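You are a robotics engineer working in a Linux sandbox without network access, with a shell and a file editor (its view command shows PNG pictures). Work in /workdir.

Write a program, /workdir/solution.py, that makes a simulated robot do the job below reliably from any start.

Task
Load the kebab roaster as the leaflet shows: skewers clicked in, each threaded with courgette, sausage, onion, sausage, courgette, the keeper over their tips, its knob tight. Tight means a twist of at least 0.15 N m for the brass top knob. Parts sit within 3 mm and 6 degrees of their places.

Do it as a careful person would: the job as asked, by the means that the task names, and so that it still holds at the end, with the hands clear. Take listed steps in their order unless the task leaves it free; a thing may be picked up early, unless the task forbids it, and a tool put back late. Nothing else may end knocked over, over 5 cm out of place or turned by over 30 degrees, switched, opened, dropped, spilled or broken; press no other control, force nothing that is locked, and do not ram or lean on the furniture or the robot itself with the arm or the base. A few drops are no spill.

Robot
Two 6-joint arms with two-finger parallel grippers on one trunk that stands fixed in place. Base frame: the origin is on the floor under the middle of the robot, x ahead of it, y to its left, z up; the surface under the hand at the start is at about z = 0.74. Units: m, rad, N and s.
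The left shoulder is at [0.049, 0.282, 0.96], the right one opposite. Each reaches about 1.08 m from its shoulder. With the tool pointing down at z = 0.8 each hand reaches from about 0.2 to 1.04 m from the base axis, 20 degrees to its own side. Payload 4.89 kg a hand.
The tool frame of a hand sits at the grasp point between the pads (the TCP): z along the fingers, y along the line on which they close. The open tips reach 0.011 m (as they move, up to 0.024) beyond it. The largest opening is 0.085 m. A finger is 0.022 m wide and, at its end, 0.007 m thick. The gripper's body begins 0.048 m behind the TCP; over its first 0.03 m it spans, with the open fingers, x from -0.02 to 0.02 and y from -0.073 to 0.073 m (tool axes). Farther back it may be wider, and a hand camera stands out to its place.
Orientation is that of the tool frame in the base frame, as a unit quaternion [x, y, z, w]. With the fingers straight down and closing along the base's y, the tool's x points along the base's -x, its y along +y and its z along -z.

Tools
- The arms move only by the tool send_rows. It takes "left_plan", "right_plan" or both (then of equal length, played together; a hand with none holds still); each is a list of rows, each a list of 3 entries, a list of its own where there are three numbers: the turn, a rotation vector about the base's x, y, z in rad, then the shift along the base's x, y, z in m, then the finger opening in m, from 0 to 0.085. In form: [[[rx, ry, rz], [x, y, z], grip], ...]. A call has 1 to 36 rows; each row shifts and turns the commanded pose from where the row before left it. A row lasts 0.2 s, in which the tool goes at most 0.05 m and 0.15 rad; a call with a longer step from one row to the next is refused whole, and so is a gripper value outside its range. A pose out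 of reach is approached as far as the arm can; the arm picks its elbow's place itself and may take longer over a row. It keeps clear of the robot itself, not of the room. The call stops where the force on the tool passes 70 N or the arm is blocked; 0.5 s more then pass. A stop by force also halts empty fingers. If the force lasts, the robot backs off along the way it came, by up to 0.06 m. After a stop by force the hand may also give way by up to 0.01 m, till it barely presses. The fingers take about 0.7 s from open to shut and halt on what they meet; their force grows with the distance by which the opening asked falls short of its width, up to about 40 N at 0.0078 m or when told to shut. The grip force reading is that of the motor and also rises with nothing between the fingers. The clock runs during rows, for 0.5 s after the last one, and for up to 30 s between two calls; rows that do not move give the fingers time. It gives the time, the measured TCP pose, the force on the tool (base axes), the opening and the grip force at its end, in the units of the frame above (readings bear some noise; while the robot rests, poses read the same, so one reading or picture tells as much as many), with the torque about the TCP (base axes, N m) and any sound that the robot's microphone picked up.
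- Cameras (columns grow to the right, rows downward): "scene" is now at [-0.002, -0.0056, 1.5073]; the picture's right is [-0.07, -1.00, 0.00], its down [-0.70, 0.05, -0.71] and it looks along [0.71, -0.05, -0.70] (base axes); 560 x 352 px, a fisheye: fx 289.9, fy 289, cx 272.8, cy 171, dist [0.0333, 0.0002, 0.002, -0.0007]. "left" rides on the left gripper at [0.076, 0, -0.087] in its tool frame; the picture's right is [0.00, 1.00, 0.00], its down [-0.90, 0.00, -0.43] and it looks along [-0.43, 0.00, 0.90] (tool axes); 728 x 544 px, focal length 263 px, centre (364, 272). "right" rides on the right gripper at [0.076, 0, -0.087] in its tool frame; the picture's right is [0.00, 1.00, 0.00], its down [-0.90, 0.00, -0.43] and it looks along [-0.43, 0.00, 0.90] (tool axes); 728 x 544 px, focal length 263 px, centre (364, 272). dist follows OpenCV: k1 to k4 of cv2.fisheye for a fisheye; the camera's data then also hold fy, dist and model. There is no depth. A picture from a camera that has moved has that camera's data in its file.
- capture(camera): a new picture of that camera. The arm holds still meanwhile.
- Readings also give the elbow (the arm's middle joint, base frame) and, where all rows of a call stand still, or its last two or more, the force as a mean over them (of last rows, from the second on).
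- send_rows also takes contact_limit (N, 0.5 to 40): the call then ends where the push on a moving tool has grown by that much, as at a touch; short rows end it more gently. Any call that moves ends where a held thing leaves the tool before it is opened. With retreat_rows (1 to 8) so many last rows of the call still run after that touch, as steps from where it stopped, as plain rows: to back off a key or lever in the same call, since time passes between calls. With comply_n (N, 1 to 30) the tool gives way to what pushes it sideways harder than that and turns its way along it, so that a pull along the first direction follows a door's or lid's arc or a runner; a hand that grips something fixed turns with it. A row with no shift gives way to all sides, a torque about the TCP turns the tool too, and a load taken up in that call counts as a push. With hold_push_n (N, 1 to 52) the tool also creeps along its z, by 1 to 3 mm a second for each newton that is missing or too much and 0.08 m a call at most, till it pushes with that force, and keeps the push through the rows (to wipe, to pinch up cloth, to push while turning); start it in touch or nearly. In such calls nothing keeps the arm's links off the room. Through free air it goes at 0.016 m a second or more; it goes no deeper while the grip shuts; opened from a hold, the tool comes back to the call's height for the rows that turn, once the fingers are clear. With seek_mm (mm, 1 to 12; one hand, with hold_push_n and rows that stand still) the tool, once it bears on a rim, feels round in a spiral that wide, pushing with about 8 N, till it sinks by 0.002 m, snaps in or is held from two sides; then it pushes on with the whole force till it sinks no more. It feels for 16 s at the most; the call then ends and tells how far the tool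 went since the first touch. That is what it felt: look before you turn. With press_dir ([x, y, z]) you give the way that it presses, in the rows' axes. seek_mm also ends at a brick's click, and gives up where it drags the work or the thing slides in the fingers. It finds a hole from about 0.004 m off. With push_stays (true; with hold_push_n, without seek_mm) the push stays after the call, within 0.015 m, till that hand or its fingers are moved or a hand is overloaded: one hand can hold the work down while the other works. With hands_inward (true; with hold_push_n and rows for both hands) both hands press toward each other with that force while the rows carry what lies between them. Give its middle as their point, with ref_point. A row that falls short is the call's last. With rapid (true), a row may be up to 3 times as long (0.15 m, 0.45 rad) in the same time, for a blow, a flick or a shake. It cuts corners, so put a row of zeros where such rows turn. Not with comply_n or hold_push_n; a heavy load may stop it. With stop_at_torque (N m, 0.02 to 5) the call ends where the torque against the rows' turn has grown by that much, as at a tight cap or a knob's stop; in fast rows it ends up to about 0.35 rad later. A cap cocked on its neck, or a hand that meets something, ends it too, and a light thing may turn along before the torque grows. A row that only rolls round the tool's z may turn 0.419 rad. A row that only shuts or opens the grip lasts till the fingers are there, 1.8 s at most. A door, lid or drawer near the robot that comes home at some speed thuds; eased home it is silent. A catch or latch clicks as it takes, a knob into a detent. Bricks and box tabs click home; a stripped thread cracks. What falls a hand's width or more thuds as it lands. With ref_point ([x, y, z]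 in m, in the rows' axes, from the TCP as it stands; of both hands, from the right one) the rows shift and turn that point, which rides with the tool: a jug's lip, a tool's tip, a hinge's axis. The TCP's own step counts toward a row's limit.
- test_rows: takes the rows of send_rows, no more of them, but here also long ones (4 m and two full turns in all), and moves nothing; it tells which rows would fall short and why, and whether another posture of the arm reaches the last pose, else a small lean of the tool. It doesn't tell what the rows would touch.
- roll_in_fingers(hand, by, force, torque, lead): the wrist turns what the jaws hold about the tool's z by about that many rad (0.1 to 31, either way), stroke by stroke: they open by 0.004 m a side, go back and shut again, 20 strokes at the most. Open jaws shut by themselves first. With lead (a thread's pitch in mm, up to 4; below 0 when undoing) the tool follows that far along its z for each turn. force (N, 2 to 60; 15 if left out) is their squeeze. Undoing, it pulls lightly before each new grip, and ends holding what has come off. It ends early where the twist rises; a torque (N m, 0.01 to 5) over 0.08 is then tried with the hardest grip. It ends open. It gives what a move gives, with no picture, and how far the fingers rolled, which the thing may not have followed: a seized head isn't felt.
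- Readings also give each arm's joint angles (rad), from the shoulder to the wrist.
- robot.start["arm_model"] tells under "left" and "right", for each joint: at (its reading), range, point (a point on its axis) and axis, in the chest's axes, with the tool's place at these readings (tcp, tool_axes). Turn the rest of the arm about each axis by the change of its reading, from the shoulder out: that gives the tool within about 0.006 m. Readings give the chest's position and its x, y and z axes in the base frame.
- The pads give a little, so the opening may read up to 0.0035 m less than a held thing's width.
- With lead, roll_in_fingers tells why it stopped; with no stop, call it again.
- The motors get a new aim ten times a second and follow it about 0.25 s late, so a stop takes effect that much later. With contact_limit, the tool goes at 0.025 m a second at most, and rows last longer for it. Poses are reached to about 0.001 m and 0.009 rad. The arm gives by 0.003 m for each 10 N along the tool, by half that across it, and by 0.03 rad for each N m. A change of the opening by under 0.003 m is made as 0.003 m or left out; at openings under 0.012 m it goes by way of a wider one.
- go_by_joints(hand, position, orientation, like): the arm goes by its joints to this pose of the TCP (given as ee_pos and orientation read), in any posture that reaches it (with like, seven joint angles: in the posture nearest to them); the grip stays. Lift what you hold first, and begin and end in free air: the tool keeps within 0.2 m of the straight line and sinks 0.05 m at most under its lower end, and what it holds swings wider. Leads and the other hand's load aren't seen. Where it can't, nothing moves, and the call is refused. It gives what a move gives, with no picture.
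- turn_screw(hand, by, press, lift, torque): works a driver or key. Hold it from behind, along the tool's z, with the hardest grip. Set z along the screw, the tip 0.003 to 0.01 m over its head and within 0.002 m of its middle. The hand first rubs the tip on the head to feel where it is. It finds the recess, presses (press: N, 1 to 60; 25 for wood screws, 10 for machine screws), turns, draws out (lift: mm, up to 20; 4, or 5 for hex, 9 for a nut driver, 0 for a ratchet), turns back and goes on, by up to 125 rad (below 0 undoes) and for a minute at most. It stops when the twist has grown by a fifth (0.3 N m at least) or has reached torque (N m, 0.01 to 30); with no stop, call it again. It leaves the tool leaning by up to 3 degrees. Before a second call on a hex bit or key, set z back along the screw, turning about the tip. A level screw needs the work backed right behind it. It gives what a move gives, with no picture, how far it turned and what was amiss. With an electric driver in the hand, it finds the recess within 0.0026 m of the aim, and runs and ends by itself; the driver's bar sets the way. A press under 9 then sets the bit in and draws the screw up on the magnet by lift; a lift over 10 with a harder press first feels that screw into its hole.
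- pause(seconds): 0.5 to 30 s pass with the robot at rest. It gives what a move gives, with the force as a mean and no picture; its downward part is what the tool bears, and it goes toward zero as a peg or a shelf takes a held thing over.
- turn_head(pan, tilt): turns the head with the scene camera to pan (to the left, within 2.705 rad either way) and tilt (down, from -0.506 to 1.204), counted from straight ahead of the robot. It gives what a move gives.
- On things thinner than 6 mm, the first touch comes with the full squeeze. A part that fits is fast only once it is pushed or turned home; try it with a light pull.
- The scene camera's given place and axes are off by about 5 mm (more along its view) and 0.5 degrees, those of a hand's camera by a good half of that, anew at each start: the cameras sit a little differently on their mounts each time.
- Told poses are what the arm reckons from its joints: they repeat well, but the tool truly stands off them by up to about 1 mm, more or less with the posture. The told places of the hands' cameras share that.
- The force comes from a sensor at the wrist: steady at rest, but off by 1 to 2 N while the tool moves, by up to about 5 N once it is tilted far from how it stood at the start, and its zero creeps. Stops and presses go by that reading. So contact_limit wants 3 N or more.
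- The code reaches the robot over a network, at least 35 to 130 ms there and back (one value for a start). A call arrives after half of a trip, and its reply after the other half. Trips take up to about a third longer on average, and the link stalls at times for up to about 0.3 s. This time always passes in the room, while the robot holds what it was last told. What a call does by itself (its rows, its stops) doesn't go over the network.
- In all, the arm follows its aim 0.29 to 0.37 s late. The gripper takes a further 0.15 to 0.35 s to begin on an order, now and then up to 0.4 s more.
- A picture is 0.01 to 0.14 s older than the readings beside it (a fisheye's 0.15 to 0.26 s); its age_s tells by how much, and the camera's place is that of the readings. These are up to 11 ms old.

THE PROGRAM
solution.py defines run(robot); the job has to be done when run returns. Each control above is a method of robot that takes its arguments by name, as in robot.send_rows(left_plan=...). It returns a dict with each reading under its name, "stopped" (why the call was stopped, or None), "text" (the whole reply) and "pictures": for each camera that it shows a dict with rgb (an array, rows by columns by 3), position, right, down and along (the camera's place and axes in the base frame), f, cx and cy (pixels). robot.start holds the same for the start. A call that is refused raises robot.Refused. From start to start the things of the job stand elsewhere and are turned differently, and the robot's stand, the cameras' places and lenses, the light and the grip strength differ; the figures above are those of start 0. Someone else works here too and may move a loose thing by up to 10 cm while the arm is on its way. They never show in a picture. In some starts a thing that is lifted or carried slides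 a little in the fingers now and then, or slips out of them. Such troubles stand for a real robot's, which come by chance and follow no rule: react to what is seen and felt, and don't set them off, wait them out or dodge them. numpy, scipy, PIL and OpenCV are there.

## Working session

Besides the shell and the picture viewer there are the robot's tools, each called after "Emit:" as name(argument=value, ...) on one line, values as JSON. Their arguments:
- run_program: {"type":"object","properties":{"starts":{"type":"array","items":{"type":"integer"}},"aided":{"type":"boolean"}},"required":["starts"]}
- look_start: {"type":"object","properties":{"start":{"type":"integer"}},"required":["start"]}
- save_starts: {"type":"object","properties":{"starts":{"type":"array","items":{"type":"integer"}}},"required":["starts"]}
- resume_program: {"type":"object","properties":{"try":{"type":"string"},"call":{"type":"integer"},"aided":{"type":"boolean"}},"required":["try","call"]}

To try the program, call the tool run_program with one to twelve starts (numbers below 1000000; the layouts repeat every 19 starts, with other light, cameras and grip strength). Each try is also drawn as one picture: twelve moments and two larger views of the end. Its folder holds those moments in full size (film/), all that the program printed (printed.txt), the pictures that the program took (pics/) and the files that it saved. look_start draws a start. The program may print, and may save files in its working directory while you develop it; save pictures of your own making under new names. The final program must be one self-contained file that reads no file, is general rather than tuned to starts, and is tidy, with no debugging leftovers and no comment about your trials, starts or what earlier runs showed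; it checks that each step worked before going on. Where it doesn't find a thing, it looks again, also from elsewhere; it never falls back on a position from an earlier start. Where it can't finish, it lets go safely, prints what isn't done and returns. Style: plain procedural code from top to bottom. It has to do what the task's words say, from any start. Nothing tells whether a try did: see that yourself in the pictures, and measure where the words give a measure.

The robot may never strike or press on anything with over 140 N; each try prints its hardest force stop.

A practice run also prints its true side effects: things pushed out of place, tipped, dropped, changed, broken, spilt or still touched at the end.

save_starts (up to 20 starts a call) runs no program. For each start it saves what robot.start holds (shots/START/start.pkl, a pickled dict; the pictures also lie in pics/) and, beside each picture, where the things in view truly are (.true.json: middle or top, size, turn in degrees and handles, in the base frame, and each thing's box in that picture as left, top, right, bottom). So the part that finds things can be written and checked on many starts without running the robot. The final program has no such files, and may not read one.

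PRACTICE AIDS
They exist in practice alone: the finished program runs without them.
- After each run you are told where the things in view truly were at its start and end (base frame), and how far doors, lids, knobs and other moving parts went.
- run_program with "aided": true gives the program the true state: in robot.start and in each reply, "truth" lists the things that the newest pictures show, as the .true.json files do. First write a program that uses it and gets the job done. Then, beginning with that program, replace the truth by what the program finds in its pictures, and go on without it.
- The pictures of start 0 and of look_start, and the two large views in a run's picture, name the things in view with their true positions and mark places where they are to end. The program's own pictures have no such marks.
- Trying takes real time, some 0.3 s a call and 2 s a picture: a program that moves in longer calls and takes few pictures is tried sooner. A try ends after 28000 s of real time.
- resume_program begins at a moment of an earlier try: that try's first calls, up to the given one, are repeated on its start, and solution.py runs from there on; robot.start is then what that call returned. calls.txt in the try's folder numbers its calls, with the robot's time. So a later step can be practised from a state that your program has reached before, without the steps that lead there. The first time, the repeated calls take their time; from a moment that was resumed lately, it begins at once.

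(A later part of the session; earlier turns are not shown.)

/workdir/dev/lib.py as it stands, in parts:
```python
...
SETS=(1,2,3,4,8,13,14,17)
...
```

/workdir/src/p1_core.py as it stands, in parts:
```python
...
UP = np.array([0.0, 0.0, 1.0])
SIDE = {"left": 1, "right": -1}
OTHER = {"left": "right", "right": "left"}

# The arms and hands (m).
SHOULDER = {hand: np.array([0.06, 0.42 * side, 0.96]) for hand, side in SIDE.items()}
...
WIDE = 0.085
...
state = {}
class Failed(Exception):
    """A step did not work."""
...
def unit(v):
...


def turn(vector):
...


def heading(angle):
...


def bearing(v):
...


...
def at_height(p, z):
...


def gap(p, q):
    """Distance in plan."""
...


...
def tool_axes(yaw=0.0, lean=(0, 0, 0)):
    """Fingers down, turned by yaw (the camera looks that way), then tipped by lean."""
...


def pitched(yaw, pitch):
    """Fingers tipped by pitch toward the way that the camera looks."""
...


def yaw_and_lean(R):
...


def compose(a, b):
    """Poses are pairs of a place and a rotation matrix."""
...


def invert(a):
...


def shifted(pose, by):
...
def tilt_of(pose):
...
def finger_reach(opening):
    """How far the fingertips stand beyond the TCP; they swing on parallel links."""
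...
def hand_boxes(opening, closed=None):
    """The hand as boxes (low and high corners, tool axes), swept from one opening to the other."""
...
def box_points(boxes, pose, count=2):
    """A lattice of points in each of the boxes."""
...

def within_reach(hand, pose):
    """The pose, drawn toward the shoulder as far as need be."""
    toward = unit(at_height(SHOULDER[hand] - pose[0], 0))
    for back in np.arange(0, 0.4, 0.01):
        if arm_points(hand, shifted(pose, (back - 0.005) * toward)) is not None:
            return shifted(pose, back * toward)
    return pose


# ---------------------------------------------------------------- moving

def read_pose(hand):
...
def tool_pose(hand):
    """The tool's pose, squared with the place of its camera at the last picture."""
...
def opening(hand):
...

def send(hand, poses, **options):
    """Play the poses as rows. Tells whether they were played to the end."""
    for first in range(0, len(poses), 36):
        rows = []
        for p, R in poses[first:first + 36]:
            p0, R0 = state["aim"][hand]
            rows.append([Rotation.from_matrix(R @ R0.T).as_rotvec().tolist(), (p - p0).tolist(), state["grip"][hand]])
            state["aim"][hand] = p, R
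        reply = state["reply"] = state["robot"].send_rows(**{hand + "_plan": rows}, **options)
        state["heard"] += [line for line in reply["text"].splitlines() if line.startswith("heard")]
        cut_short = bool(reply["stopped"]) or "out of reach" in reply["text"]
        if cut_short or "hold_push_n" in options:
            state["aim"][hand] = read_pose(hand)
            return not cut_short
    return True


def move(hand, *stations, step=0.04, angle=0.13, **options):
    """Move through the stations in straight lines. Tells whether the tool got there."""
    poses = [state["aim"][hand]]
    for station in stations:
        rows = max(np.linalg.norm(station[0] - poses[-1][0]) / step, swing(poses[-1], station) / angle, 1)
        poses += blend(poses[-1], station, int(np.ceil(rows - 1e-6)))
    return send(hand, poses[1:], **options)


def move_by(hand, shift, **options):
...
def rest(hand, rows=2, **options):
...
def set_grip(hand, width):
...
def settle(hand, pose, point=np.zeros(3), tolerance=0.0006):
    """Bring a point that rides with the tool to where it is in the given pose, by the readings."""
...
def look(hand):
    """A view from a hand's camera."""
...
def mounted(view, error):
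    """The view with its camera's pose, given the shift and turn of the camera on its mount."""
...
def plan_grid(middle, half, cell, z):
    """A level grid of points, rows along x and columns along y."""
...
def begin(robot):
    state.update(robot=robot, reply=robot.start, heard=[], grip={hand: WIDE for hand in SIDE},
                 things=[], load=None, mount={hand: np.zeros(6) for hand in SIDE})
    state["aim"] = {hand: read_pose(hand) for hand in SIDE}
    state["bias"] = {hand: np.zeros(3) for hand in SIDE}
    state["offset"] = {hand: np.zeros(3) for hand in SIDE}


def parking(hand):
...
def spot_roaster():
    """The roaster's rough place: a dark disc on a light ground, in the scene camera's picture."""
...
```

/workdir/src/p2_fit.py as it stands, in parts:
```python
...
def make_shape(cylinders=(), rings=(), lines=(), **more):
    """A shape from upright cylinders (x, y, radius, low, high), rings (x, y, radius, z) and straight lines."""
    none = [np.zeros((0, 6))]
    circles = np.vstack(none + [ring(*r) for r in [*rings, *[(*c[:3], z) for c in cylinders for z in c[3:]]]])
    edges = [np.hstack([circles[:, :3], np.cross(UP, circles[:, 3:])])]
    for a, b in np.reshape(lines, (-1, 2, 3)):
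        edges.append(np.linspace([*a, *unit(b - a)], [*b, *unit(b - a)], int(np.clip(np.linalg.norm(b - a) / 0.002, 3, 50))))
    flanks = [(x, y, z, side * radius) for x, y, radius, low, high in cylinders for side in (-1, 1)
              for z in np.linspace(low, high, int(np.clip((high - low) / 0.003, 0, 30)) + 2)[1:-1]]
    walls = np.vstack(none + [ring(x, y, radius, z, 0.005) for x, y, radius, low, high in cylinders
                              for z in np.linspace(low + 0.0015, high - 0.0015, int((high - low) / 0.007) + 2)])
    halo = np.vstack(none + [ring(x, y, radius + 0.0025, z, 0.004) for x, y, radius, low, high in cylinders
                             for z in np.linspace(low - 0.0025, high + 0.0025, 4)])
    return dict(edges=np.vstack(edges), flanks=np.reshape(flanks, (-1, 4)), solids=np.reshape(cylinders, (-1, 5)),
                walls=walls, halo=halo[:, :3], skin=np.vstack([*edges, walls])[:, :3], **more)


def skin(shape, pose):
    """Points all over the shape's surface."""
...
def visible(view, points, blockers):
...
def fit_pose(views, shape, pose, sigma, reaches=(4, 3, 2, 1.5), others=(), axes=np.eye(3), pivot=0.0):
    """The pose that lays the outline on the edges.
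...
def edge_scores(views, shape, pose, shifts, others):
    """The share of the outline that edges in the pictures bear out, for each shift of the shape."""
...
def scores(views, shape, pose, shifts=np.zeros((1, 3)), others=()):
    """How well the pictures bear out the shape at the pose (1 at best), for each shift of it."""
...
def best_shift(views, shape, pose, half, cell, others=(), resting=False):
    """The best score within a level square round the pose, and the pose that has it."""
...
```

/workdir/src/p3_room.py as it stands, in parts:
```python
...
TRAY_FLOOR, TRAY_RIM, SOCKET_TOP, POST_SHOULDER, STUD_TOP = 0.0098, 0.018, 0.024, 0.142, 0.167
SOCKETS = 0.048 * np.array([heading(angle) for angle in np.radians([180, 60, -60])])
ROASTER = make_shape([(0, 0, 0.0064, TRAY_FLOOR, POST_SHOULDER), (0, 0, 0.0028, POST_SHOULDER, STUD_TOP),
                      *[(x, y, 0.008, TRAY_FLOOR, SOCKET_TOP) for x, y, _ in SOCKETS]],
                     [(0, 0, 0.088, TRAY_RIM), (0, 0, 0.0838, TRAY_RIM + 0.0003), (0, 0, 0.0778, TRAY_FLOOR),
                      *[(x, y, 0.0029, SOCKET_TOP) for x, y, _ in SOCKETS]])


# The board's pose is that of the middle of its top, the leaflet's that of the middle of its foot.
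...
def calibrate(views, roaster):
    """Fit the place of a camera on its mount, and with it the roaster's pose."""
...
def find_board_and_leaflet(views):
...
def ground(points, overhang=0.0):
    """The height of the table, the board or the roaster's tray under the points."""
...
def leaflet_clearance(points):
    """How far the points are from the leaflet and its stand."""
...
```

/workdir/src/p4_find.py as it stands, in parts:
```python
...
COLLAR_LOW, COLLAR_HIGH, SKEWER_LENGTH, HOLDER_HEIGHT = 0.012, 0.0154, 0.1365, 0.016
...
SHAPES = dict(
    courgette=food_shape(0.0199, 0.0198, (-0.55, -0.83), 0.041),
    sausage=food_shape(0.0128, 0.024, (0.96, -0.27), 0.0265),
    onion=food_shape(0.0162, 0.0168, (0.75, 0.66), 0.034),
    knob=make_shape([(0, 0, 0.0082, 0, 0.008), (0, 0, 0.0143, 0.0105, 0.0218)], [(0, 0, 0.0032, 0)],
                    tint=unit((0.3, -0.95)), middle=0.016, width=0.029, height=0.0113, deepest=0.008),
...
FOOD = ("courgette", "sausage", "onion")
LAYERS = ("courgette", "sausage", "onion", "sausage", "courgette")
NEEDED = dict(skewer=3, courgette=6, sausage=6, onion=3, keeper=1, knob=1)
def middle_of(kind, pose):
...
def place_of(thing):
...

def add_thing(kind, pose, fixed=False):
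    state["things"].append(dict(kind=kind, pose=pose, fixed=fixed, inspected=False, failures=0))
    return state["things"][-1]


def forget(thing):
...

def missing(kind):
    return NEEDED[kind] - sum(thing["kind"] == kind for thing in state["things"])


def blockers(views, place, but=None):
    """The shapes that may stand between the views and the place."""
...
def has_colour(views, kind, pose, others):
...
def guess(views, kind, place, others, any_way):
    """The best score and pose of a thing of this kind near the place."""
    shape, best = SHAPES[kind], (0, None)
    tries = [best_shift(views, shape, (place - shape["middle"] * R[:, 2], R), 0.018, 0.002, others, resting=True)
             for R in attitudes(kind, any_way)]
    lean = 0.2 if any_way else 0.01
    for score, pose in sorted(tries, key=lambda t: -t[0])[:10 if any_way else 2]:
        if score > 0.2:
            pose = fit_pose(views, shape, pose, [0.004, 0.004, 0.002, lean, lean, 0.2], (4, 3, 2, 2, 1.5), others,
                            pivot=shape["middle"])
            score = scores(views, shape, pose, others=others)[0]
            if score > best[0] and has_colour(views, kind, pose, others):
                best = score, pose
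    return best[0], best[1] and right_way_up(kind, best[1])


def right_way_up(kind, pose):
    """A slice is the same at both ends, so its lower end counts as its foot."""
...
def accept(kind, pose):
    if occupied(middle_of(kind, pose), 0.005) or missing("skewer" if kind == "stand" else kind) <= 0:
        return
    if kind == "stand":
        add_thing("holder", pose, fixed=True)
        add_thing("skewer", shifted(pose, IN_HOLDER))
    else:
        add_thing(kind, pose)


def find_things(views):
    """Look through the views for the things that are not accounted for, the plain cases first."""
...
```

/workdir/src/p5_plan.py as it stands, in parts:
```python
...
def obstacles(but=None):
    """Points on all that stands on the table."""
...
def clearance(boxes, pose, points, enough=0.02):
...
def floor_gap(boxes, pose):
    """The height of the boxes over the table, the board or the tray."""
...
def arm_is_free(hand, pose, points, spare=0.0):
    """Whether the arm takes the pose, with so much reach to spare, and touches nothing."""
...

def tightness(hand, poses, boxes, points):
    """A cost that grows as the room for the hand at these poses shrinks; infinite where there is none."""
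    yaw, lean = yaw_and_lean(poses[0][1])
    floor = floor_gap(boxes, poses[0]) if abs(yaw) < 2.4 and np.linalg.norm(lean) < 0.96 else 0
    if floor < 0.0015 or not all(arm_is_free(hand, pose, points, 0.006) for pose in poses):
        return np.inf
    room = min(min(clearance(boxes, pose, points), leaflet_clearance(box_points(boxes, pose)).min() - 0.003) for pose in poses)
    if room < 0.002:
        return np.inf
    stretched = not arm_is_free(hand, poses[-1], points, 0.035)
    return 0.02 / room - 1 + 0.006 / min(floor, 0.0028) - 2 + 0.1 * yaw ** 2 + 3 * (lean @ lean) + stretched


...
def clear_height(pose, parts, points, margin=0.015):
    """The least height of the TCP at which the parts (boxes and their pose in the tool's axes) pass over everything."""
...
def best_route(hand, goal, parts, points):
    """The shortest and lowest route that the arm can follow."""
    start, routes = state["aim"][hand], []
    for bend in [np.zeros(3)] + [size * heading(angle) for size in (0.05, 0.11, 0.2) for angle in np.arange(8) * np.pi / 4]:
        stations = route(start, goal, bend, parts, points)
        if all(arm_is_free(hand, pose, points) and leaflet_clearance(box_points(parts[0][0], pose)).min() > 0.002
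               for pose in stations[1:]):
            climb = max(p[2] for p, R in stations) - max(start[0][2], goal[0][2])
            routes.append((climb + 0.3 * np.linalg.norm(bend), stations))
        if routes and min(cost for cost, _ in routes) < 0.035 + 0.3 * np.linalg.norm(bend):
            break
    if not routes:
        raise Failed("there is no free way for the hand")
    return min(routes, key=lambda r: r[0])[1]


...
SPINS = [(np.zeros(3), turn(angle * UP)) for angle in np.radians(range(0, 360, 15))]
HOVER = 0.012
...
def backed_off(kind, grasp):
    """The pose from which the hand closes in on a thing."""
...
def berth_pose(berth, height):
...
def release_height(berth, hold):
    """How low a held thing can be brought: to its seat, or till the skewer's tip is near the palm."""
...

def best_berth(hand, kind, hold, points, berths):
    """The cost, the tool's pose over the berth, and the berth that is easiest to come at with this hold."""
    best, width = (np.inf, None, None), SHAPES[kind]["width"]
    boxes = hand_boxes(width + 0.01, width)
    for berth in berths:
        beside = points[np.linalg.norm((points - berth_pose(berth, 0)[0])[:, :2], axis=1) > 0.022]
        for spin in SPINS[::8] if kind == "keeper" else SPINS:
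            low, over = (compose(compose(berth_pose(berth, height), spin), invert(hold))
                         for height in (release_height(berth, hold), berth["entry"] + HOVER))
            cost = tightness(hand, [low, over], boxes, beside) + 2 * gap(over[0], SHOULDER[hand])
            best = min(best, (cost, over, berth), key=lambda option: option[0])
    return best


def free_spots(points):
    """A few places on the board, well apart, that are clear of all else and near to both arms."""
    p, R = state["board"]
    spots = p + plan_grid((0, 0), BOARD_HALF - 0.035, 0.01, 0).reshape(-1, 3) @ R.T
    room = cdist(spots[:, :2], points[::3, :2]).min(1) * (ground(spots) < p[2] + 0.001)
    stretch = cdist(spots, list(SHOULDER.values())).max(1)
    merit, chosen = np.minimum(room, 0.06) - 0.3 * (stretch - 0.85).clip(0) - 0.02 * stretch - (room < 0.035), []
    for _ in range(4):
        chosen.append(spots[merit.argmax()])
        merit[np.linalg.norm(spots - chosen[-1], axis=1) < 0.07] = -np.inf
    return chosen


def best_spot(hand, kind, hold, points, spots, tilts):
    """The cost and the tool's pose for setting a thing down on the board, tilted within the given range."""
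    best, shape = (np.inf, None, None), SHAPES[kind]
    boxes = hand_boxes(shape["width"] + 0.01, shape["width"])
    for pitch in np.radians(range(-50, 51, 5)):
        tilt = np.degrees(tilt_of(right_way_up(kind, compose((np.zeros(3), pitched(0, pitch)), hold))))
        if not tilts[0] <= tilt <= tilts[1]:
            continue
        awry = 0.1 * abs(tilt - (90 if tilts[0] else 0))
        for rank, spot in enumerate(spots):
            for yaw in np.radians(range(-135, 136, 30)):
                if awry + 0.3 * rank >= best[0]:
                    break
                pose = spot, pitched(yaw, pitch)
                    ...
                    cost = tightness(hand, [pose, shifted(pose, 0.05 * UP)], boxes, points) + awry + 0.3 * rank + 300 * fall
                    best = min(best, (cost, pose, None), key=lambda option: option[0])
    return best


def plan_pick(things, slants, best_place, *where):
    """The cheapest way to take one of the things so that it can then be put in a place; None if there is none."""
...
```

```bash
cd /workdir && python3 - <<'E'
s=open('src/p1_core.py').read()
a=s.index('def within_reach('); b=s.index('# ---------------------------------------------------------------- moving')
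s=s[:a]+s[b:]
a=s.index('def send(hand'); b=s.index('def move(hand')
s=s[:a]+'''def take_reply(hand, reply):
    """Note the readings and sounds. The aim follows the tool wherever the two have parted."""
    state["reply"] = reply
    state["heard"] += [line for line in reply["text"].splitlines() if line.startswith("heard")]
    cut_short = bool(reply["stopped"]) or "out of reach" in reply["text"]
    p, R = compose(invert(state["aim"][hand]), read_pose(hand))
    if cut_short or np.linalg.norm(p) > 0.003 or Rotation.from_matrix(R).magnitude() > 0.025:
        state["aim"][hand] = read_pose(hand)
    return not cut_short


def send(hand, poses, **options):
    """Play the poses as rows. Tells whether they were played to the end."""
    steps = [[Rotation.from_matrix(b[1] @ a[1].T).as_rotvec().tolist(), (b[0] - a[0]).tolist(), state["grip"][hand]]
             for a, b in zip([state["aim"][hand], *poses], poses)]
    for first in range(0, len(steps), 36):
        state["aim"][hand] = poses[first:first + 36][-1]
        if not take_reply(hand, state["robot"].send_rows(**{hand + "_plan": steps[first:first + 36]}, **options)):
            return False
    return True


'''+s[b:]
s=s.replace('''                 things=[], load=None, mount=''','''                 things=[], hand=None, load=None, hold=None, mount=''')
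s=s.replace('''SIDE = {"left": 1, "right": -1}
OTHER = {"left": "right", "right": "left"}
''','''SAME = np.zeros(3), np.eye(3)
SIDE = {"left": 1, "right": -1}
''')
open('src/p1_core.py','w').write(s)

s=open('src/p2_fit.py').read()
s=s.replace('''    return dict(edges=np.vstack(edges), flanks=np.reshape(flanks, (-1, 4)), solids=np.reshape(cylinders, (-1, 5)),
                walls=walls,''','''    boxes = [[x - radius, y - radius, low, x + radius, y + radius, high] for x, y, radius, low, high in cylinders]
    return dict(edges=np.vstack(edges), flanks=np.reshape(flanks, (-1, 4)), solids=np.reshape(cylinders, (-1, 5)),
                boxes=np.reshape(boxes, (-1, 2, 3)), walls=walls,''')
open('src/p2_fit.py','w').write(s)

s=open('src/p3_room.py').read()
s=s.replace('''ROASTER = make_shape([(0, 0, 0.0064, TRAY_FLOOR, POST_SHOULDER), (0, 0, 0.0028, POST_SHOULDER, STUD_TOP),
                      *[(x, y, 0.008, TRAY_FLOOR, SOCKET_TOP) for x, y, _ in SOCKETS]],
                     [(0, 0, 0.088, TRAY_RIM), (0, 0, 0.0838, TRAY_RIM + 0.0003), (0, 0, 0.0778, TRAY_FLOOR),
                      *[(x, y, 0.0029, SOCKET_TOP) for x, y, _ in SOCKETS]])

''','''ROASTER_RINGS = [(0, 0, 0.088, TRAY_RIM), (0, 0, 0.0838, TRAY_RIM + 0.0003), (0, 0, 0.0778, TRAY_FLOOR),
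                 *[(x, y, 0.0029, SOCKET_TOP) for x, y, _ in SOCKETS]]
ROASTER = make_shape([(0, 0, 0.0064, TRAY_FLOOR, POST_SHOULDER), (0, 0, 0.0028, POST_SHOULDER, STUD_TOP),
                      *[(x, y, 0.008, TRAY_FLOOR, SOCKET_TOP) for x, y, _ in SOCKETS]], ROASTER_RINGS)
''')
open('src/p3_room.py','w').write(s)

s=open('src/p4_find.py').read()
s=s.replace('''def add_thing(kind, pose, fixed=False):
    state["things"].append(dict(kind=kind, pose=pose, fixed=fixed, inspected=False, failures=0))
    return state["things"][-1]
''','''def add_thing(kind, pose):
    state["things"].append(dict(kind=kind, pose=pose, fitted=False, inspected=False, failures=0))
''')
s=s.replace('add_thing("holder", pose, fixed=True)','add_thing("holder", pose)')
s=s.replace('''def missing(kind):''','''def loose(kind=None):
    return [thing for thing in state["things"] if not thing["fitted"] and kind in (None, thing["kind"])]


def missing(kind):''')
s=s.replace('''    lean = 0.2 if any_way else 0.01
    for score, pose in sorted(tries, key=lambda t: -t[0])[:10 if any_way else 2]:
        if score > 0.2:
''','''    for score, pose in sorted(tries, key=lambda t: -t[0])[:10 if any_way else 2]:
        if score > 0.2:
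            lean = 0.2 if np.sin(tilt_of(pose)) > 0.01 else 0.01
''')
s=s.replace('''            score = scores(views, shape, pose, others=others)[0]
            if score > best[0]''','''            score = scores(views, shape, pose, others=others)[0] - 0.1 * lean
            if score > best[0]''')
open('src/p4_find.py','w').write(s)

s=open('src/p5_plan.py').read()
a=s.index('def best_berth('); b=s.index('def free_spots')
s=s[:a]+'''def berth_cost(hand, berth, spin, hold, points):
    """How hard it is to come at the berth with this hold, the thing turned by spin."""
    width = SHAPES[berth["kind"]]["width"]
    beside = points[np.linalg.norm((points - berth_pose(berth, 0)[0])[:, :2], axis=1) > 0.022]
    poses = [compose(compose(berth_pose(berth, height), spin), invert(hold))
             for height in (release_height(berth, hold), berth["entry"] + HOVER)]
    return tightness(hand, poses, hand_boxes(width + 0.01, width), beside) + 2 * gap(poses[0][0], SHOULDER[hand])


def best_berth(hand, kind, hold, points, berths):
    """The cost, the berth and the spin that are easiest with this hold."""
    return min([(berth_cost(hand, berth, spin, hold, points), berth, spin) for berth in berths
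                for spin in (SPINS[::8] if kind == "keeper" else SPINS)], key=lambda option: option[0])


'''+s[b:]
s=s.replace('''    best, shape = (np.inf, None, None), SHAPES[kind]
    boxes = hand_boxes(shape["width"] + 0.01, shape["width"])''','''    best, shape = (np.inf, None), SHAPES[kind]
    boxes = hand_boxes(shape["width"] + 0.01, shape["width"])''')
s=s.replace('best = min(best, (cost, pose, None), key','best = min(best, (cost, pose), key')
s=s.replace('''def tightness(hand''','''def pose_is_free(hand, pose, boxes, points, spare=0.0):
    return arm_is_free(hand, pose, points, spare) and leaflet_clearance(box_points(boxes, pose)).min() > 0.002 + spare


def tightness(hand''')
s=s.replace('''        if all(arm_is_free(hand, pose, points) and leaflet_clearance(box_points(parts[0][0], pose)).min() > 0.002
               for pose in stations[1:]):''','''        if all(pose_is_free(hand, pose, parts[0][0], points) for pose in stations[2:-1]):''')
open('src/p5_plan.py','w').write(s)
E
cat > src/p6_look.py <<'E'


# ---------------------------------------------------------------- getting about and looking

def travel(hand, goal, grip=None):
    """Take the hand to the goal, over all that is in the way. The other hand is parked first."""
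    if state["hand"] not in (hand, None):
        travel(state["hand"], parking(state["hand"]))
    state["hand"], load = hand, state["load"]
    before = state["grip"][hand]
    grip = before if grip is None else grip
    parts = [(hand_boxes(max(before, grip), min(before, grip)), SAME)]
    if load:
        parts = [(hand_boxes(SHAPES[load["kind"]]["width"]), SAME), (SHAPES[load["kind"]]["boxes"], state["hold"])]
    start, lifted, *way, over, end = best_route(hand, goal, parts, obstacles(load))
    if lifted[0][2] > start[0][2] + 0.002 and not move(hand, lifted, step=0.025):
        raise Failed("the hand was stopped as it rose")
    state["grip"][hand] = grip
    if not move(hand, *way, over, over, end, end):
        raise Failed("the hand was stopped on its way")


def view_from(hand, place, R):
    """A view with the tool as near to the place as it can safely be."""
    points, boxes = obstacles(), hand_boxes(WIDE)
    for back in np.arange(0, 0.5, 0.01):
        pose = place + back * unit(at_height(SHOULDER[hand] - place, 0)), R
        pose = at_height(pose[0], max(place[2], clear_height(pose, [(boxes, SAME)], points))), R
        if pose_is_free(hand, pose, boxes, points, 0.012):
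            break
    travel(hand, pose, WIDE)
    return look(hand)


def look_round(place, height):
    """Views of a place on the table from three sides."""
    hand = min(SIDE, key=lambda hand: gap(place, SHOULDER[hand]) - 0.08 * (hand == state["hand"]))
    yaws = sorted((-1.5, 0, 1.5), reverse=bool(yaw_and_lean(state["aim"][hand][1])[0] > 0))
    return [view_from(hand, at_height(place, state["board"][0][2] + height), tool_axes(yaw)) for yaw in yaws]


def survey():
    """Calibrate both hand cameras on the roaster, then find the board, the leaflet and the parts."""
    rough = at_height(spot_roaster(), 0.752), np.eye(3)
    state.update(roaster=rough, board=shifted(rough, [-0.045, 0, 0]), leaflet=shifted(rough, [0.15, 0, -0.008]))
    views, roasters = {}, {}
    for hand, side in SIDE.items():
        inward = unit(at_height(SHOULDER[hand] - rough[0], 0))
        views[hand] = [view_from(hand, rough[0] + [x, y * side, 0.22], pitched(yaw * side, pitch)) for x, y, yaw, pitch in
                       ((-0.1, 0.5, 0, 0.05), (-0.03, 0.44, 0.9, 0), (-0.1, 0.3, 0, 0.1), (0, 0.19, 0, 0.05))]
        close = [view_from(hand, rough[0] + 0.218 * UP + back * inward, pitched(yaw * side, pitch)) for back, yaw, pitch in
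                 ((0.03, 1.2, 0), (0.02, -0.6, -0.15), (0.03, -2.3, 0), (0.1, -0.9, 0.45))]
        state["mount"][hand], roasters[hand] = calibrate(close, best_shift(close, ROASTER, rough, 0.024, 0.002)[1])
        views[hand] += close
        if scores([mounted(view, state["mount"][hand]) for view in close], ROASTER, roasters[hand])[0] < 0.45:
            raise Failed("the roaster is not where it was seen")
    foot = np.mean([pose[0] for pose in roasters.values()], axis=0)
    state["roaster"] = foot, turn(np.mean([bearing(pose[1][:, 0]) for pose in roasters.values()]) * UP)
    state["offset"] = {hand: foot - roasters[hand][0] for hand in SIDE}
    views = [mounted(dict(view, tool=shifted(view["tool"], state["offset"][hand])), state["mount"][hand])
             for hand in SIDE for view in views[hand]]
    find_board_and_leaflet(views[2::8] + views[3::8])
    find_things(views)


def search(kinds, near):
    """Go over the table, outward from a place, till all things of these kinds are accounted for."""
    p, R = state["board"]
    places = [p + R @ [x, y, 0] for x in (-0.07, 0.13) for y in np.linspace(-0.48, 0.48, 5)]
    for place in sorted(places, key=lambda place: gap(place, near)):
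        if any(missing(kind) > 0 for kind in kinds):
            take_stock(look_round(place, 0.2), place)


def refit(views, thing):
    """Fit a loose thing again where it was last seen. Tells whether it is still there."""
    kind, shape = thing["kind"], SHAPES[thing["kind"]]
    others = blockers(views, place_of(thing), thing)
    pose = best_shift(views, shape, thing["pose"], 0.008, 0.002, others)[1]
    lean = 0.03 if tilt_of(pose) > 0.05 else 0.01
    pose = fit_pose(views, shape, pose, [0.003, 0.003, 0.0007, lean, lean, 0.05], (3, 2, 1.5, 1.5), others, pivot=shape["middle"])
    there = scores(views, shape, pose, others=others)[0] > 0.3 and has_colour(views, kind, pose, others)
    if there:
        thing["pose"] = pose
    return there


def in_plain_view(view, thing):
    points = skin(SHAPES[thing["kind"]], thing["pose"])[::3]
    return visible(view, points, blockers([view], place_of(thing), thing)).mean() > 0.75


def lose(thing):
    """Strike out a thing that is not where it was, and with a skewer the holder that it stood in."""
    for other in [thing, *loose("holder")]:
        if gap(other["pose"][0], thing["pose"][0]) < 0.005:
            forget(other)


def gone_from(views, place, radius):
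    """Fit the loose things round a place again, and list those that are no longer there."""
    near = [(thing, [view for view in views if in_plain_view(view, thing)]) for thing in loose()
            if gap(place_of(thing), place) < radius and thing["kind"] != "holder"]
    return [thing for thing, seeing in near if seeing and not refit(seeing, thing)]


def take_stock(views, place):
    for thing in gone_from(views, place, 0.22):
        lose(thing)
    find_things(views)


def inspect(thing):
    """Make out from close by how a thing lies."""
    kind, place = thing["kind"], place_of(thing)
    views = look_round(place, 0.1)
    score, pose = guess(views, kind, place, blockers(views, place, thing), True)
    if score < 0.4:
        lose(thing)
        raise Failed(f"the {kind} is not where it was")
    thing.update(pose=pose, inspected=True)


def refit_load(view):
    """Measure how the held thing sits between the fingers."""
    thing, R = state["load"], view["tool"][1]
    shape, was = SHAPES[thing["kind"]], compose(view["tool"], state["hold"])
    slides = plan_grid((0, 0), (0.0121, 0.0121), 0.0015, 0).reshape(-1, 3)[:, [0, 2, 1]] @ R.T
    tries = []
    for swivel in (0, -0.04, 0.04, -0.1, 0.1, -0.2, 0.2, -0.35, 0.35):
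        axes = turn(swivel * R[:, 1]) @ was[1]
        pose = middle_of(thing["kind"], was) - shape["middle"] * axes[:, 2], axes
        slide = slides[(edge_scores([view], shape, pose, slides, ()) - 6 * np.linalg.norm(slides, axis=1)).argmax()]
        pose = fit_pose([view], shape, shifted(pose, slide), [0.002, 0.0006, 0.002, 0.02, 0.05, 0.04], (3, 2, 1.5, 1.5),
                        axes=R, pivot=shape["middle"])
        change = np.linalg.norm(middle_of(thing["kind"], pose) - middle_of(thing["kind"], was))
        tries.append((edge_scores([view], shape, pose, np.zeros((1, 3)), ())[0] - 4 * change - 0.15 * abs(swivel), pose))
    score, pose = max(tries, key=lambda t: t[0])
    if score < 0.25:
        raise Failed(f"the {thing['kind']} can't be made out in the hand")
    thing["pose"], state["hold"] = pose, compose(invert(view["tool"]), pose)


def refit_roaster(view):
    """Fit the roaster and its skewers again; what has been put on it moves with it."""
    old, fitted = state["roaster"], [thing for thing in state["things"] if thing["fitted"]]
    feet = [compose(invert(old), thing["pose"])[0] for thing in fitted if thing["kind"] == "skewer"]
    shape = make_shape([*ROASTER["solids"], *[solid + [x, y, 0, z, z] for x, y, z in feet for solid in SHAPES["skewer"]["solids"]]],
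                       ROASTER_RINGS)
    others = [body for body in blockers([view], old[0]) if body[0] is not ROASTER]
    others = [(SHAPES[thing["kind"]], thing["pose"]) for thing in state["things"]
              if gap(thing["pose"][0], old[0]) < 0.2 and not (thing["fitted"] and thing["kind"] == "skewer")]
    score, pose = best_shift([view], shape, old, 0.006, 0.0015, others)
    pose = fit_pose([view], shape, pose, [0.002, 0.002, 0, 0, 0, 0.005], (3, 2, 1.5, 1.5), others)
    if scores([view], shape, pose, others=others)[0] < 0.25:
        raise Failed("the roaster is not where it was")
    state["roaster"] = pose
    for thing in fitted:
        thing["pose"] = compose(pose, compose(invert(old), thing["pose"]))
E
sed -i '/others = \[body for body in blockers(\[view\], old\[0\])/d' src/p6_look.py
cat > src/p7_job.py <<'E'


# ---------------------------------------------------------------- handling

SKEWER_SEAT, HUB_HEIGHT, THREAD_LEAD, KNOB_TORQUE = 0.012, 0.0145, 1.0, 0.25
STRAIGHT = (0, -8, 8, -16, 16)
SLANTED = [slant * sign for slant in (0, 15, 30, 40, 45, 50, 60, 75, 90, 105, 120, 130, 135, 140, 150, 165, 180) for sign in (1, -1)][1:-1]
UPRIGHT, LYING = (0, 11), (79, 106)


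def holding(hand, kind):
    width = SHAPES[kind]["width"]
    return 0.6 * width < opening(hand) < width + 0.004 and state["reply"][hand + "_grip_force"] > 3


def pick_up(hand, thing, hold, play):
    kind, width = thing["kind"], SHAPES[thing["kind"]]["width"]
    travel(hand, backed_off(kind, compose(thing["pose"], invert(hold))), width + play)
    view = look(hand)
    gone = gone_from([view], place_of(thing), 0.13)
    if gone:
        raise Failed(f"the {gone[0]['kind']} is not where it was")
    thing["failures"] += 1
    grasp = compose(thing["pose"], invert(hold))
    if not settle(hand, backed_off(kind, grasp), tolerance=0.001):
        raise Failed(f"the {kind} is out of reach")
    move_by(hand, grasp[0] - backed_off(kind, grasp)[0], step=0.005, contact_limit=5)
    if np.linalg.norm(tool_pose(hand)[0] - grasp[0]) > 0.005:
        raise Failed(f"the fingers met something by the {kind}")
    if not refit([look(hand)], thing):
        raise Failed(f"the {kind} is not between the fingers")
    error = (compose(thing["pose"], invert(hold))[0] - tool_pose(hand)[0]) * [1, 1, 0]
    if np.linalg.norm(error) > 0.0012:
        move_by(hand, error)
    hold = compose(invert(tool_pose(hand)), thing["pose"])
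    set_grip(hand, width - 0.0045 if kind in FOOD else 0)
    if not holding(hand, kind):
        raise Failed(f"the {kind} was not caught")
    hold = hold[0], turn(-np.cross(hold[1][:, 2], [0, 1, 0]) * hold[1][1, 2]) @ hold[1]
    state["load"], state["hold"] = thing, shifted(hold, -middle_of(kind, hold) * [0, 1, 0])
    thing["failures"] -= 1


def let_go(hand):
    set_grip(hand, SHAPES[state["load"]["kind"]]["width"] + 0.01)
    state["load"] = None


def set_down(hand, tilt_ranges):
    """Put the held thing on a free spot of the board, upright if that can be done."""
    thing, points = state["load"], obstacles(state["load"])
    kind, shape, spots = thing["kind"], SHAPES[thing["kind"]], free_spots(points)
    poses = [best_spot(hand, kind, state["hold"], points, spots, tilts)[1] for tilts in tilt_ranges]
    pose = next((pose for pose in poses if pose), None)
    if pose is None:
        raise Failed(f"there is no place to put the {kind} down")
    travel(hand, shifted(pose, 0.03 * UP))
    refit_load(look(hand))
    points = skin(shape, thing["pose"])
    boxes = hand_boxes(shape["width"] + 0.01, shape["width"])
    move_by(hand, -min((points[:, 2] - ground(points)).min(), floor_gap(boxes, tool_pose(hand)) - 0.002) * UP,
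            step=0.004, contact_limit=4)
    thing.update(pose=right_way_up(kind, compose(tool_pose(hand), state["hold"])), inspected=False)
    let_go(hand)
    move_by(hand, 0.04 * UP, step=0.02)
    inspect(thing)


def foot_height(hand):
    return compose(tool_pose(hand), state["hold"])[0][2] - state["roaster"][0][2]


def line_up(hand, berth, spin, aside):
    """Look at the held thing and the roaster, and bring the one just over its berth on the other."""
    for _ in range(4):
        view = look(hand)
        refit_load(view)
        refit_roaster(view)
        goal = shifted(compose(berth_pose(berth, berth["entry"] + HOVER), spin), aside)
        if berth_cost(hand, berth, spin, state["hold"], obstacles(state["load"])) == np.inf:
            raise Failed(f"the {berth['kind']} sits badly in the hand")
        p, R = compose(invert(goal), state["load"]["pose"])
        if not settle(hand, compose(goal, invert(state["hold"])), state["hold"][0]):
            raise Failed(f"the hand was stopped over the {berth['kind']}'s place")
        if np.linalg.norm(p) < 0.005 and Rotation.from_matrix(R).magnitude() < 0.08:
            return


def lower_in(hand, berth, spin):
    """Lower the held thing into its berth under a force guard, trying a little to the side where it catches."""
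    for aside in [np.zeros(3)] * 2 + [0.0015 * heading(angle) for angle in (0, 2.1, 4.2)]:
        line_up(hand, berth, spin, aside)
        lowest = release_height(berth, state["hold"])
        if move_by(hand, (max(berth["entry"] - 0.008, lowest) - foot_height(hand)) * UP, step=0.002, contact_limit=4):
            move_by(hand, (lowest - foot_height(hand)) * UP, step=0.005, contact_limit=5)
        if not holding(hand, berth["kind"]):
            raise Failed(f"the {berth['kind']} left the hand")
        if foot_height(hand) < berth["caught"]:
            return
        move_by(hand, (berth["entry"] + HOVER - foot_height(hand)) * UP, step=0.01)
    raise Failed(f"the {berth['kind']} would not go in")


def click_in(hand):
    """Press the skewer home with the palm."""
    for _ in range(2):
        state["heard"] = []
        rest(hand, 10, hold_push_n=50, press_dir=[0, 0, -1])
        rest(hand, 4, hold_push_n=2, press_dir=[0, 0, -1])
        if any("snap" in sound or "click" in sound for sound in state["heard"]):
            return
    raise Failed("the skewer did not click in")


def screw_on(hand):
    """Run the knob down its thread and tighten it."""
    for _ in range(6):
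        reply = state["robot"].roll_in_fingers(hand=hand, by=31, force=20, torque=KNOB_TORQUE, lead=THREAD_LEAD)
        take_reply(hand, reply)
        print(reply["text"])
        if "twist" in reply["text"]:
            return
    raise Failed("the knob did not come tight")


def put_in(hand, berths):
    thing = state["load"]
    kind, shape = thing["kind"], SHAPES[thing["kind"]]
    cost, berth, spin = best_berth(hand, kind, state["hold"], obstacles(thing), berths)
    if cost == np.inf:
        raise Failed(f"the {kind} sits badly in the hand")
    travel(hand, compose(compose(berth_pose(berth, berth["entry"] + HOVER), spin), invert(state["hold"])))
    lower_in(hand, berth, spin)
    if kind == "skewer":
        click_in(hand)
    if kind == "knob":
        screw_on(hand)
    let_go(hand)
    thing.update(pose=compose(berth_pose(berth, berth["seat"]), spin), fitted=True)
    tip = state["roaster"][0][2] + max(berth["entry"], berth["seat"] + shape["solids"][:, 4].max())
    move_by(hand, (tip + 0.032 - tool_pose(hand)[0][2]) * UP, step=0.025)
    rest(hand)
    view = look(hand)
    if not is_in_place([view], thing):
        forget(thing)
        raise Failed(f"the {kind} is not in its place")
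    berths[:] = [other for other in berths if other is not berth]


def is_in_place(views, thing):
    shape, others = SHAPES[thing["kind"]], blockers(views, place_of(thing), thing)
    pose = fit_pose(views, shape, thing["pose"], [0.001, 0.001, 0.001, 0.02, 0.02, 0.02], (3, 2, 1.5), others)
    return scores(views, shape, pose, others=others)[0] > 0.2


def carry_one(kind, berths):
    """Bring a thing of this kind into a berth; failing that, to where and how it is easier to take."""
    if not loose(kind):
        search([kind], state["aim"][state["hand"]][0])
    if not loose(kind):
        raise Failed(f"no {kind} was found")
    for thing in loose(kind):
        if not thing["inspected"] and (kind == "knob" or kind in FOOD and (tilt_of(thing["pose"]) > 0.07 or thing["failures"])):
            inspect(thing)
    plan = plan_pick(loose(kind), STRAIGHT[:1] if kind == "knob" else STRAIGHT, best_berth, berths)
    if plan:
        pick_up(*plan)
        put_in(plan[0], berths)
        return
    spots = free_spots(obstacles())
    for tilts in (UPRIGHT, LYING):
        plan = plan_pick(loose(kind), SLANTED, best_spot, spots, tilts)
        if plan:
            pick_up(*plan)
            set_down(plan[0], (UPRIGHT, LYING))
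            return
    raise Failed(f"no {kind} can be gripped")


def recover():
    """After a mishap: put down what is still held, and look the place over."""
    hand, load = state["hand"], state["load"]
    place = tool_pose(hand)[0]
    if load and holding(hand, load["kind"]):
        set_down(hand, (UPRIGHT, LYING, (0, 180)))
    elif load:
        forget(load)
        let_go(hand)
    elif not opening(hand) > state["grip"][hand] - 0.002 or state["grip"][hand] < 0.02:
        set_grip(hand, opening(hand) + 0.012)
    take_stock(look_round(place, 0.2), place)
    search(NEEDED, place)


def fill(kind, places, entry, caught, seat):
    """Put a thing of this kind at each of the places on the roaster.

    Its foot meets the place at the height entry, has gone in once it is below caught, and ends at seat.
    """
    berths = [dict(kind=kind, place=place, entry=entry, caught=caught, seat=seat) for place in places]
    troubled = False
    for _ in range(16):
        try:
            if troubled:
                recover()
            troubled = False
            carry_one(kind, berths)
        except Failed as reason:
            print(f"Trying again: {reason}.")
            troubled = True
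        if not berths:
            return
    raise Failed(f"{len(berths)} of the {kind} places are still empty")


def steps():
    tip, seat, axis = SKEWER_SEAT + SKEWER_LENGTH, SKEWER_SEAT + COLLAR_HIGH, [np.zeros(3)]
    yield "skewer", SOCKETS, SOCKET_TOP, SOCKET_TOP - 0.0035, SKEWER_SEAT
    for kind in LAYERS:
        yield kind, SOCKETS, tip, tip - 0.015, seat
        seat += SHAPES[kind]["height"]
    yield "keeper", axis, STUD_TOP, tip - 0.003, POST_SHOULDER
    yield "knob", axis, STUD_TOP, STUD_TOP + 0.003, STUD_TOP - 0.005


def run(robot):
    begin(robot)
    todo = list(steps())
    try:
        for hand in SIDE:
            move(hand, parking(hand))
        survey()
        search(NEEDED, state["aim"][state["hand"]][0])
        while todo:
            fill(*todo[0])
            todo.pop(0)
        print("The roaster is loaded and its knob is tight.")
    except Failed as reason:
        print(f"Stopped: {reason}. Not done: {', '.join(step[0] for step in todo)}.")
    travel(state["hand"], parking(state["hand"]))
E
cat > dev/t23.py <<'E'
# kinematic dry run of the planner
exec(open('/workdir/dev/lib.py').read())
import copy
W=pickle.load(open('dev/worlds.pkl','rb'))
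def dry_travel(hand,goal,grip=None):
    load=state['load']; parts=[(hand_boxes(0.06,0.03),SAME)]
    if load: parts=[(hand_boxes(SHAPES[load["kind"]]["width"]), SAME), (SHAPES[load["kind"]]["boxes"], state["hold"])]
    st=best_route(hand,goal,parts,obstacles(load)); state['aim'][hand]=goal
    return max(p[2] for p,R in st)
def desc(pose):
    y,l=yaw_and_lean(pose[1]); return '(%.3f %.3f %.3f yaw %4.0f lean %2.0f)'%(*pose[0],np.degrees(y),np.degrees(np.linalg.norm(l)))
for i in [int(a) for a in sys.argv[1:]] or SETS:
    state.update(copy.deepcopy(W[i])); state.update(load=None,aim={h:parking(h) for h in SIDE})
    for t in state['things']: t['fitted']=False
    print('== start',i); T0=time.time()
    for kind,places,entry,caught,seat in steps():
        berths=[dict(kind=kind,place=p,entry=entry,caught=caught,seat=seat) for p in places]
        for n in range(8):
            if not berths or not loose(kind): break
            t=time.time()
            plan=plan_pick(loose(kind),STRAIGHT[:1] if kind=='knob' else STRAIGHT,best_berth,berths); direct=bool(plan)
            if not plan:
                spots=free_spots(obstacles())
                for tilts in (UPRIGHT,LYING):
                    plan=plan_pick(loose(kind),SLANTED,best_spot,spots,tilts)
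                    if plan: break
            if not plan: print('  NO PLAN',kind,[(place_of(t).round(3),tilt_of(t['pose'])) for t in loose(kind)]); break
            hand,thing,hold,play=plan; t1=time.time()-t
            grasp=compose(thing['pose'],invert(hold)); w=SHAPES[kind]['width']
            room=clearance(hand_boxes(w+play,w),grasp,obstacles(thing))
            try:
                dry_travel(hand,backed_off(kind,grasp)); state['aim'][hand]=grasp; state.update(load=thing,hold=hold)
                if direct:
                    c,b,spin=best_berth(hand,kind,hold,obstacles(thing),berths)
                    goal=compose(compose(berth_pose(b,entry+HOVER),spin),invert(hold)); top=dry_travel(hand,goal)
                    thing.update(pose=compose(berth_pose(b,seat),spin),fitted=True); berths=[o for o in berths if o is not b]
                else:
                    pts=obstacles(thing); c,goal=best_spot(hand,kind,hold,pts,free_spots(pts),tilts); top=dry_travel(hand,shifted(goal,0.03*UP))
                    thing['pose']=right_way_up(kind,compose(goal,hold)); print('     tilt',np.degrees(tilt_of(thing['pose'])).round(),end='')
                    if tilts==UPRIGHT: thing['pose']=(at_height(place_of(thing),0.752),np.eye(3))
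            except Failed as e: print('FAILED',e); top=0
            state['load']=None
            m=middle_of(kind,hold)
            if not direct or room<0.008 or t1>3 or np.linalg.norm(yaw_and_lean(goal[1])[1])>0.1 or top>0.97 or len(sys.argv)>1:
                print('  %-9s %-5s %s %s room %.4f play %.3f depth %.4f aside %.3f -> %s top %.3f  plan %.1fs all %.1fs'%(kind,hand,'     ' if direct else 'RELAY',desc(grasp),room,play,finger_reach(w)-m[2],m[0],desc(goal),top,t1,time.time()-t),flush=True)
    print('  total %.0fs'%(time.time()-T0))
E
timeout 500 python3 dev/t23.py 4
```

```text
== start 4
  skewer    right       (0.886 -0.221 0.851 yaw   -0 lean  1) room 0.0200 play 0.020 depth 0.0240 aside 0.000 -> (0.782 -0.070 0.884 yaw    0 lean  0) top 0.933  plan 1.0s all 1.1s
  skewer    left        (0.821 0.081 0.852 yaw   -0 lean  8) room 0.0200 play 0.020 depth 0.0240 aside 0.000 -> (0.854 -0.028 0.884 yaw  -90 lean  8) top 0.891  plan 1.0s all 1.1s
  skewer    left        (0.886 0.080 0.852 yaw   -0 lean 16) room 0.0200 play 0.020 depth 0.0240 aside 0.000 -> (0.855 -0.111 0.884 yaw  -60 lean 16) top 1.010  plan 0.2s all 1.4s
  courgette right       (0.645 0.153 0.777 yaw    0 lean  0) room 0.0200 play 0.020 depth 0.0070 aside 0.000 -> (0.782 -0.070 0.937 yaw    0 lean  0) top 0.939  plan 3.9s all 4.4s
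  courgette right       (0.719 0.136 0.777 yaw   15 lean  0) room 0.0200 play 0.020 depth 0.0070 aside 0.000 -> (0.855 -0.111 0.937 yaw  -45 lean  0) top 0.959  plan 3.1s all 3.2s
  courgette right       (0.752 0.208 0.779 yaw   45 lean  8) room 0.0200 play 0.020 depth 0.0050 aside 0.000 -> (0.853 -0.030 0.939 yaw   60 lean  8) top 0.961  plan 4.8s all 4.9s
  sausage   right       (0.711 -0.330 0.779 yaw    0 lean  0) room 0.0200 play 0.020 depth 0.0090 aside 0.000 -> (0.782 -0.070 0.939 yaw    0 lean  0) top 0.940  plan 2.5s all 2.6s
  sausage   right       (0.781 -0.488 0.779 yaw    0 lean  0) room 0.0200 play 0.020 depth 0.0090 aside 0.000 -> (0.855 -0.111 0.939 yaw  -45 lean  0) top 0.940  plan 2.4s all 2.6s
  sausage   right       (0.808 -0.372 0.781 yaw   -0 lean  8) room 0.0200 play 0.020 depth 0.0070 aside 0.000 -> (0.853 -0.030 0.941 yaw   60 lean  8) top 0.962  plan 4.6s all 4.8s
  onion     right       (0.688 -0.045 0.778 yaw    0 lean  0) room 0.0200 play 0.020 depth 0.0050 aside 0.000 -> (0.782 -0.070 0.939 yaw    0 lean  0) top 0.940  plan 2.1s all 2.2s
  onion     right       (0.876 -0.324 0.778 yaw   -0 lean  0) room 0.0200 play 0.020 depth 0.0050 aside 0.000 -> (0.855 -0.111 0.939 yaw  -45 lean  0) top 0.940  plan 1.6s all 1.7s
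  onion     left        (0.735 0.288 0.780 yaw    0 lean 16) room 0.0200 play 0.020 depth 0.0030 aside 0.000 -> (0.854 -0.022 0.940 yaw  -90 lean 16) top 0.942  plan 1.7s all 3.5s
  sausage   right       (0.809 -0.228 0.778 yaw    0 lean  0) room 0.0200 play 0.020 depth 0.0090 aside 0.000 -> (0.782 -0.070 0.939 yaw    0 lean  0) top 0.940  plan 1.6s all 1.7s
  sausage   right       (0.919 -0.389 0.778 yaw   -0 lean  0) room 0.0200 play 0.020 depth 0.0090 aside 0.000 -> (0.855 -0.111 0.939 yaw  -45 lean  0) top 0.940  plan 1.4s all 1.5s
  sausage   right       (0.731 -0.521 0.773 yaw  -80 lean 20) room 0.0200 play 0.020 depth 0.0070 aside 0.000 -> (0.853 -0.030 0.941 yaw   60 lean  8) top 0.962  plan 1.7s all 1.8s
  courgette left        (0.845 0.322 0.778 yaw   -0 lean  0) room 0.0200 play 0.020 depth 0.0070 aside 0.000 -> (0.782 -0.070 0.937 yaw    0 lean  0) top 0.939  plan 2.8s all 3.0s
  courgette left        (0.938 0.162 0.779 yaw   -0 lean  9) room 0.0200 play 0.020 depth 0.0050 aside 0.000 -> (0.854 -0.026 0.939 yaw  -75 lean  8) top 0.961  plan 2.0s all 2.2s
     tilt 10.0  courgette left  RELAY (0.954 0.278 0.776 yaw  -10 lean  7) room 0.0200 play 0.020 depth 0.0050 aside 0.000 -> (0.655 0.007 0.781 yaw  -15 lean 20) top 0.830  plan 12.4s all 12.8s
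  courgette right       (0.660 0.005 0.777 yaw    0 lean  0) room 0.0200 play 0.020 depth 0.0070 aside 0.000 -> (0.855 -0.111 0.937 yaw  -45 lean  0) top 0.959  plan 1.1s all 1.3s
  keeper    left        (0.865 0.221 0.781 yaw   -0 lean 16) room 0.0200 play 0.020 depth 0.0035 aside 0.000 -> (0.825 -0.070 0.959 yaw    0 lean 16) top 0.962  plan 0.5s all 0.7s
  knob      right       (0.629 -0.069 0.782 yaw   -0 lean  2) room 0.0200 play 0.020 depth 0.0080 aside 0.000 -> (0.830 -0.070 0.962 yaw    0 lean  0) top 0.965  plan 0.3s all 0.5s
  total 59s
```

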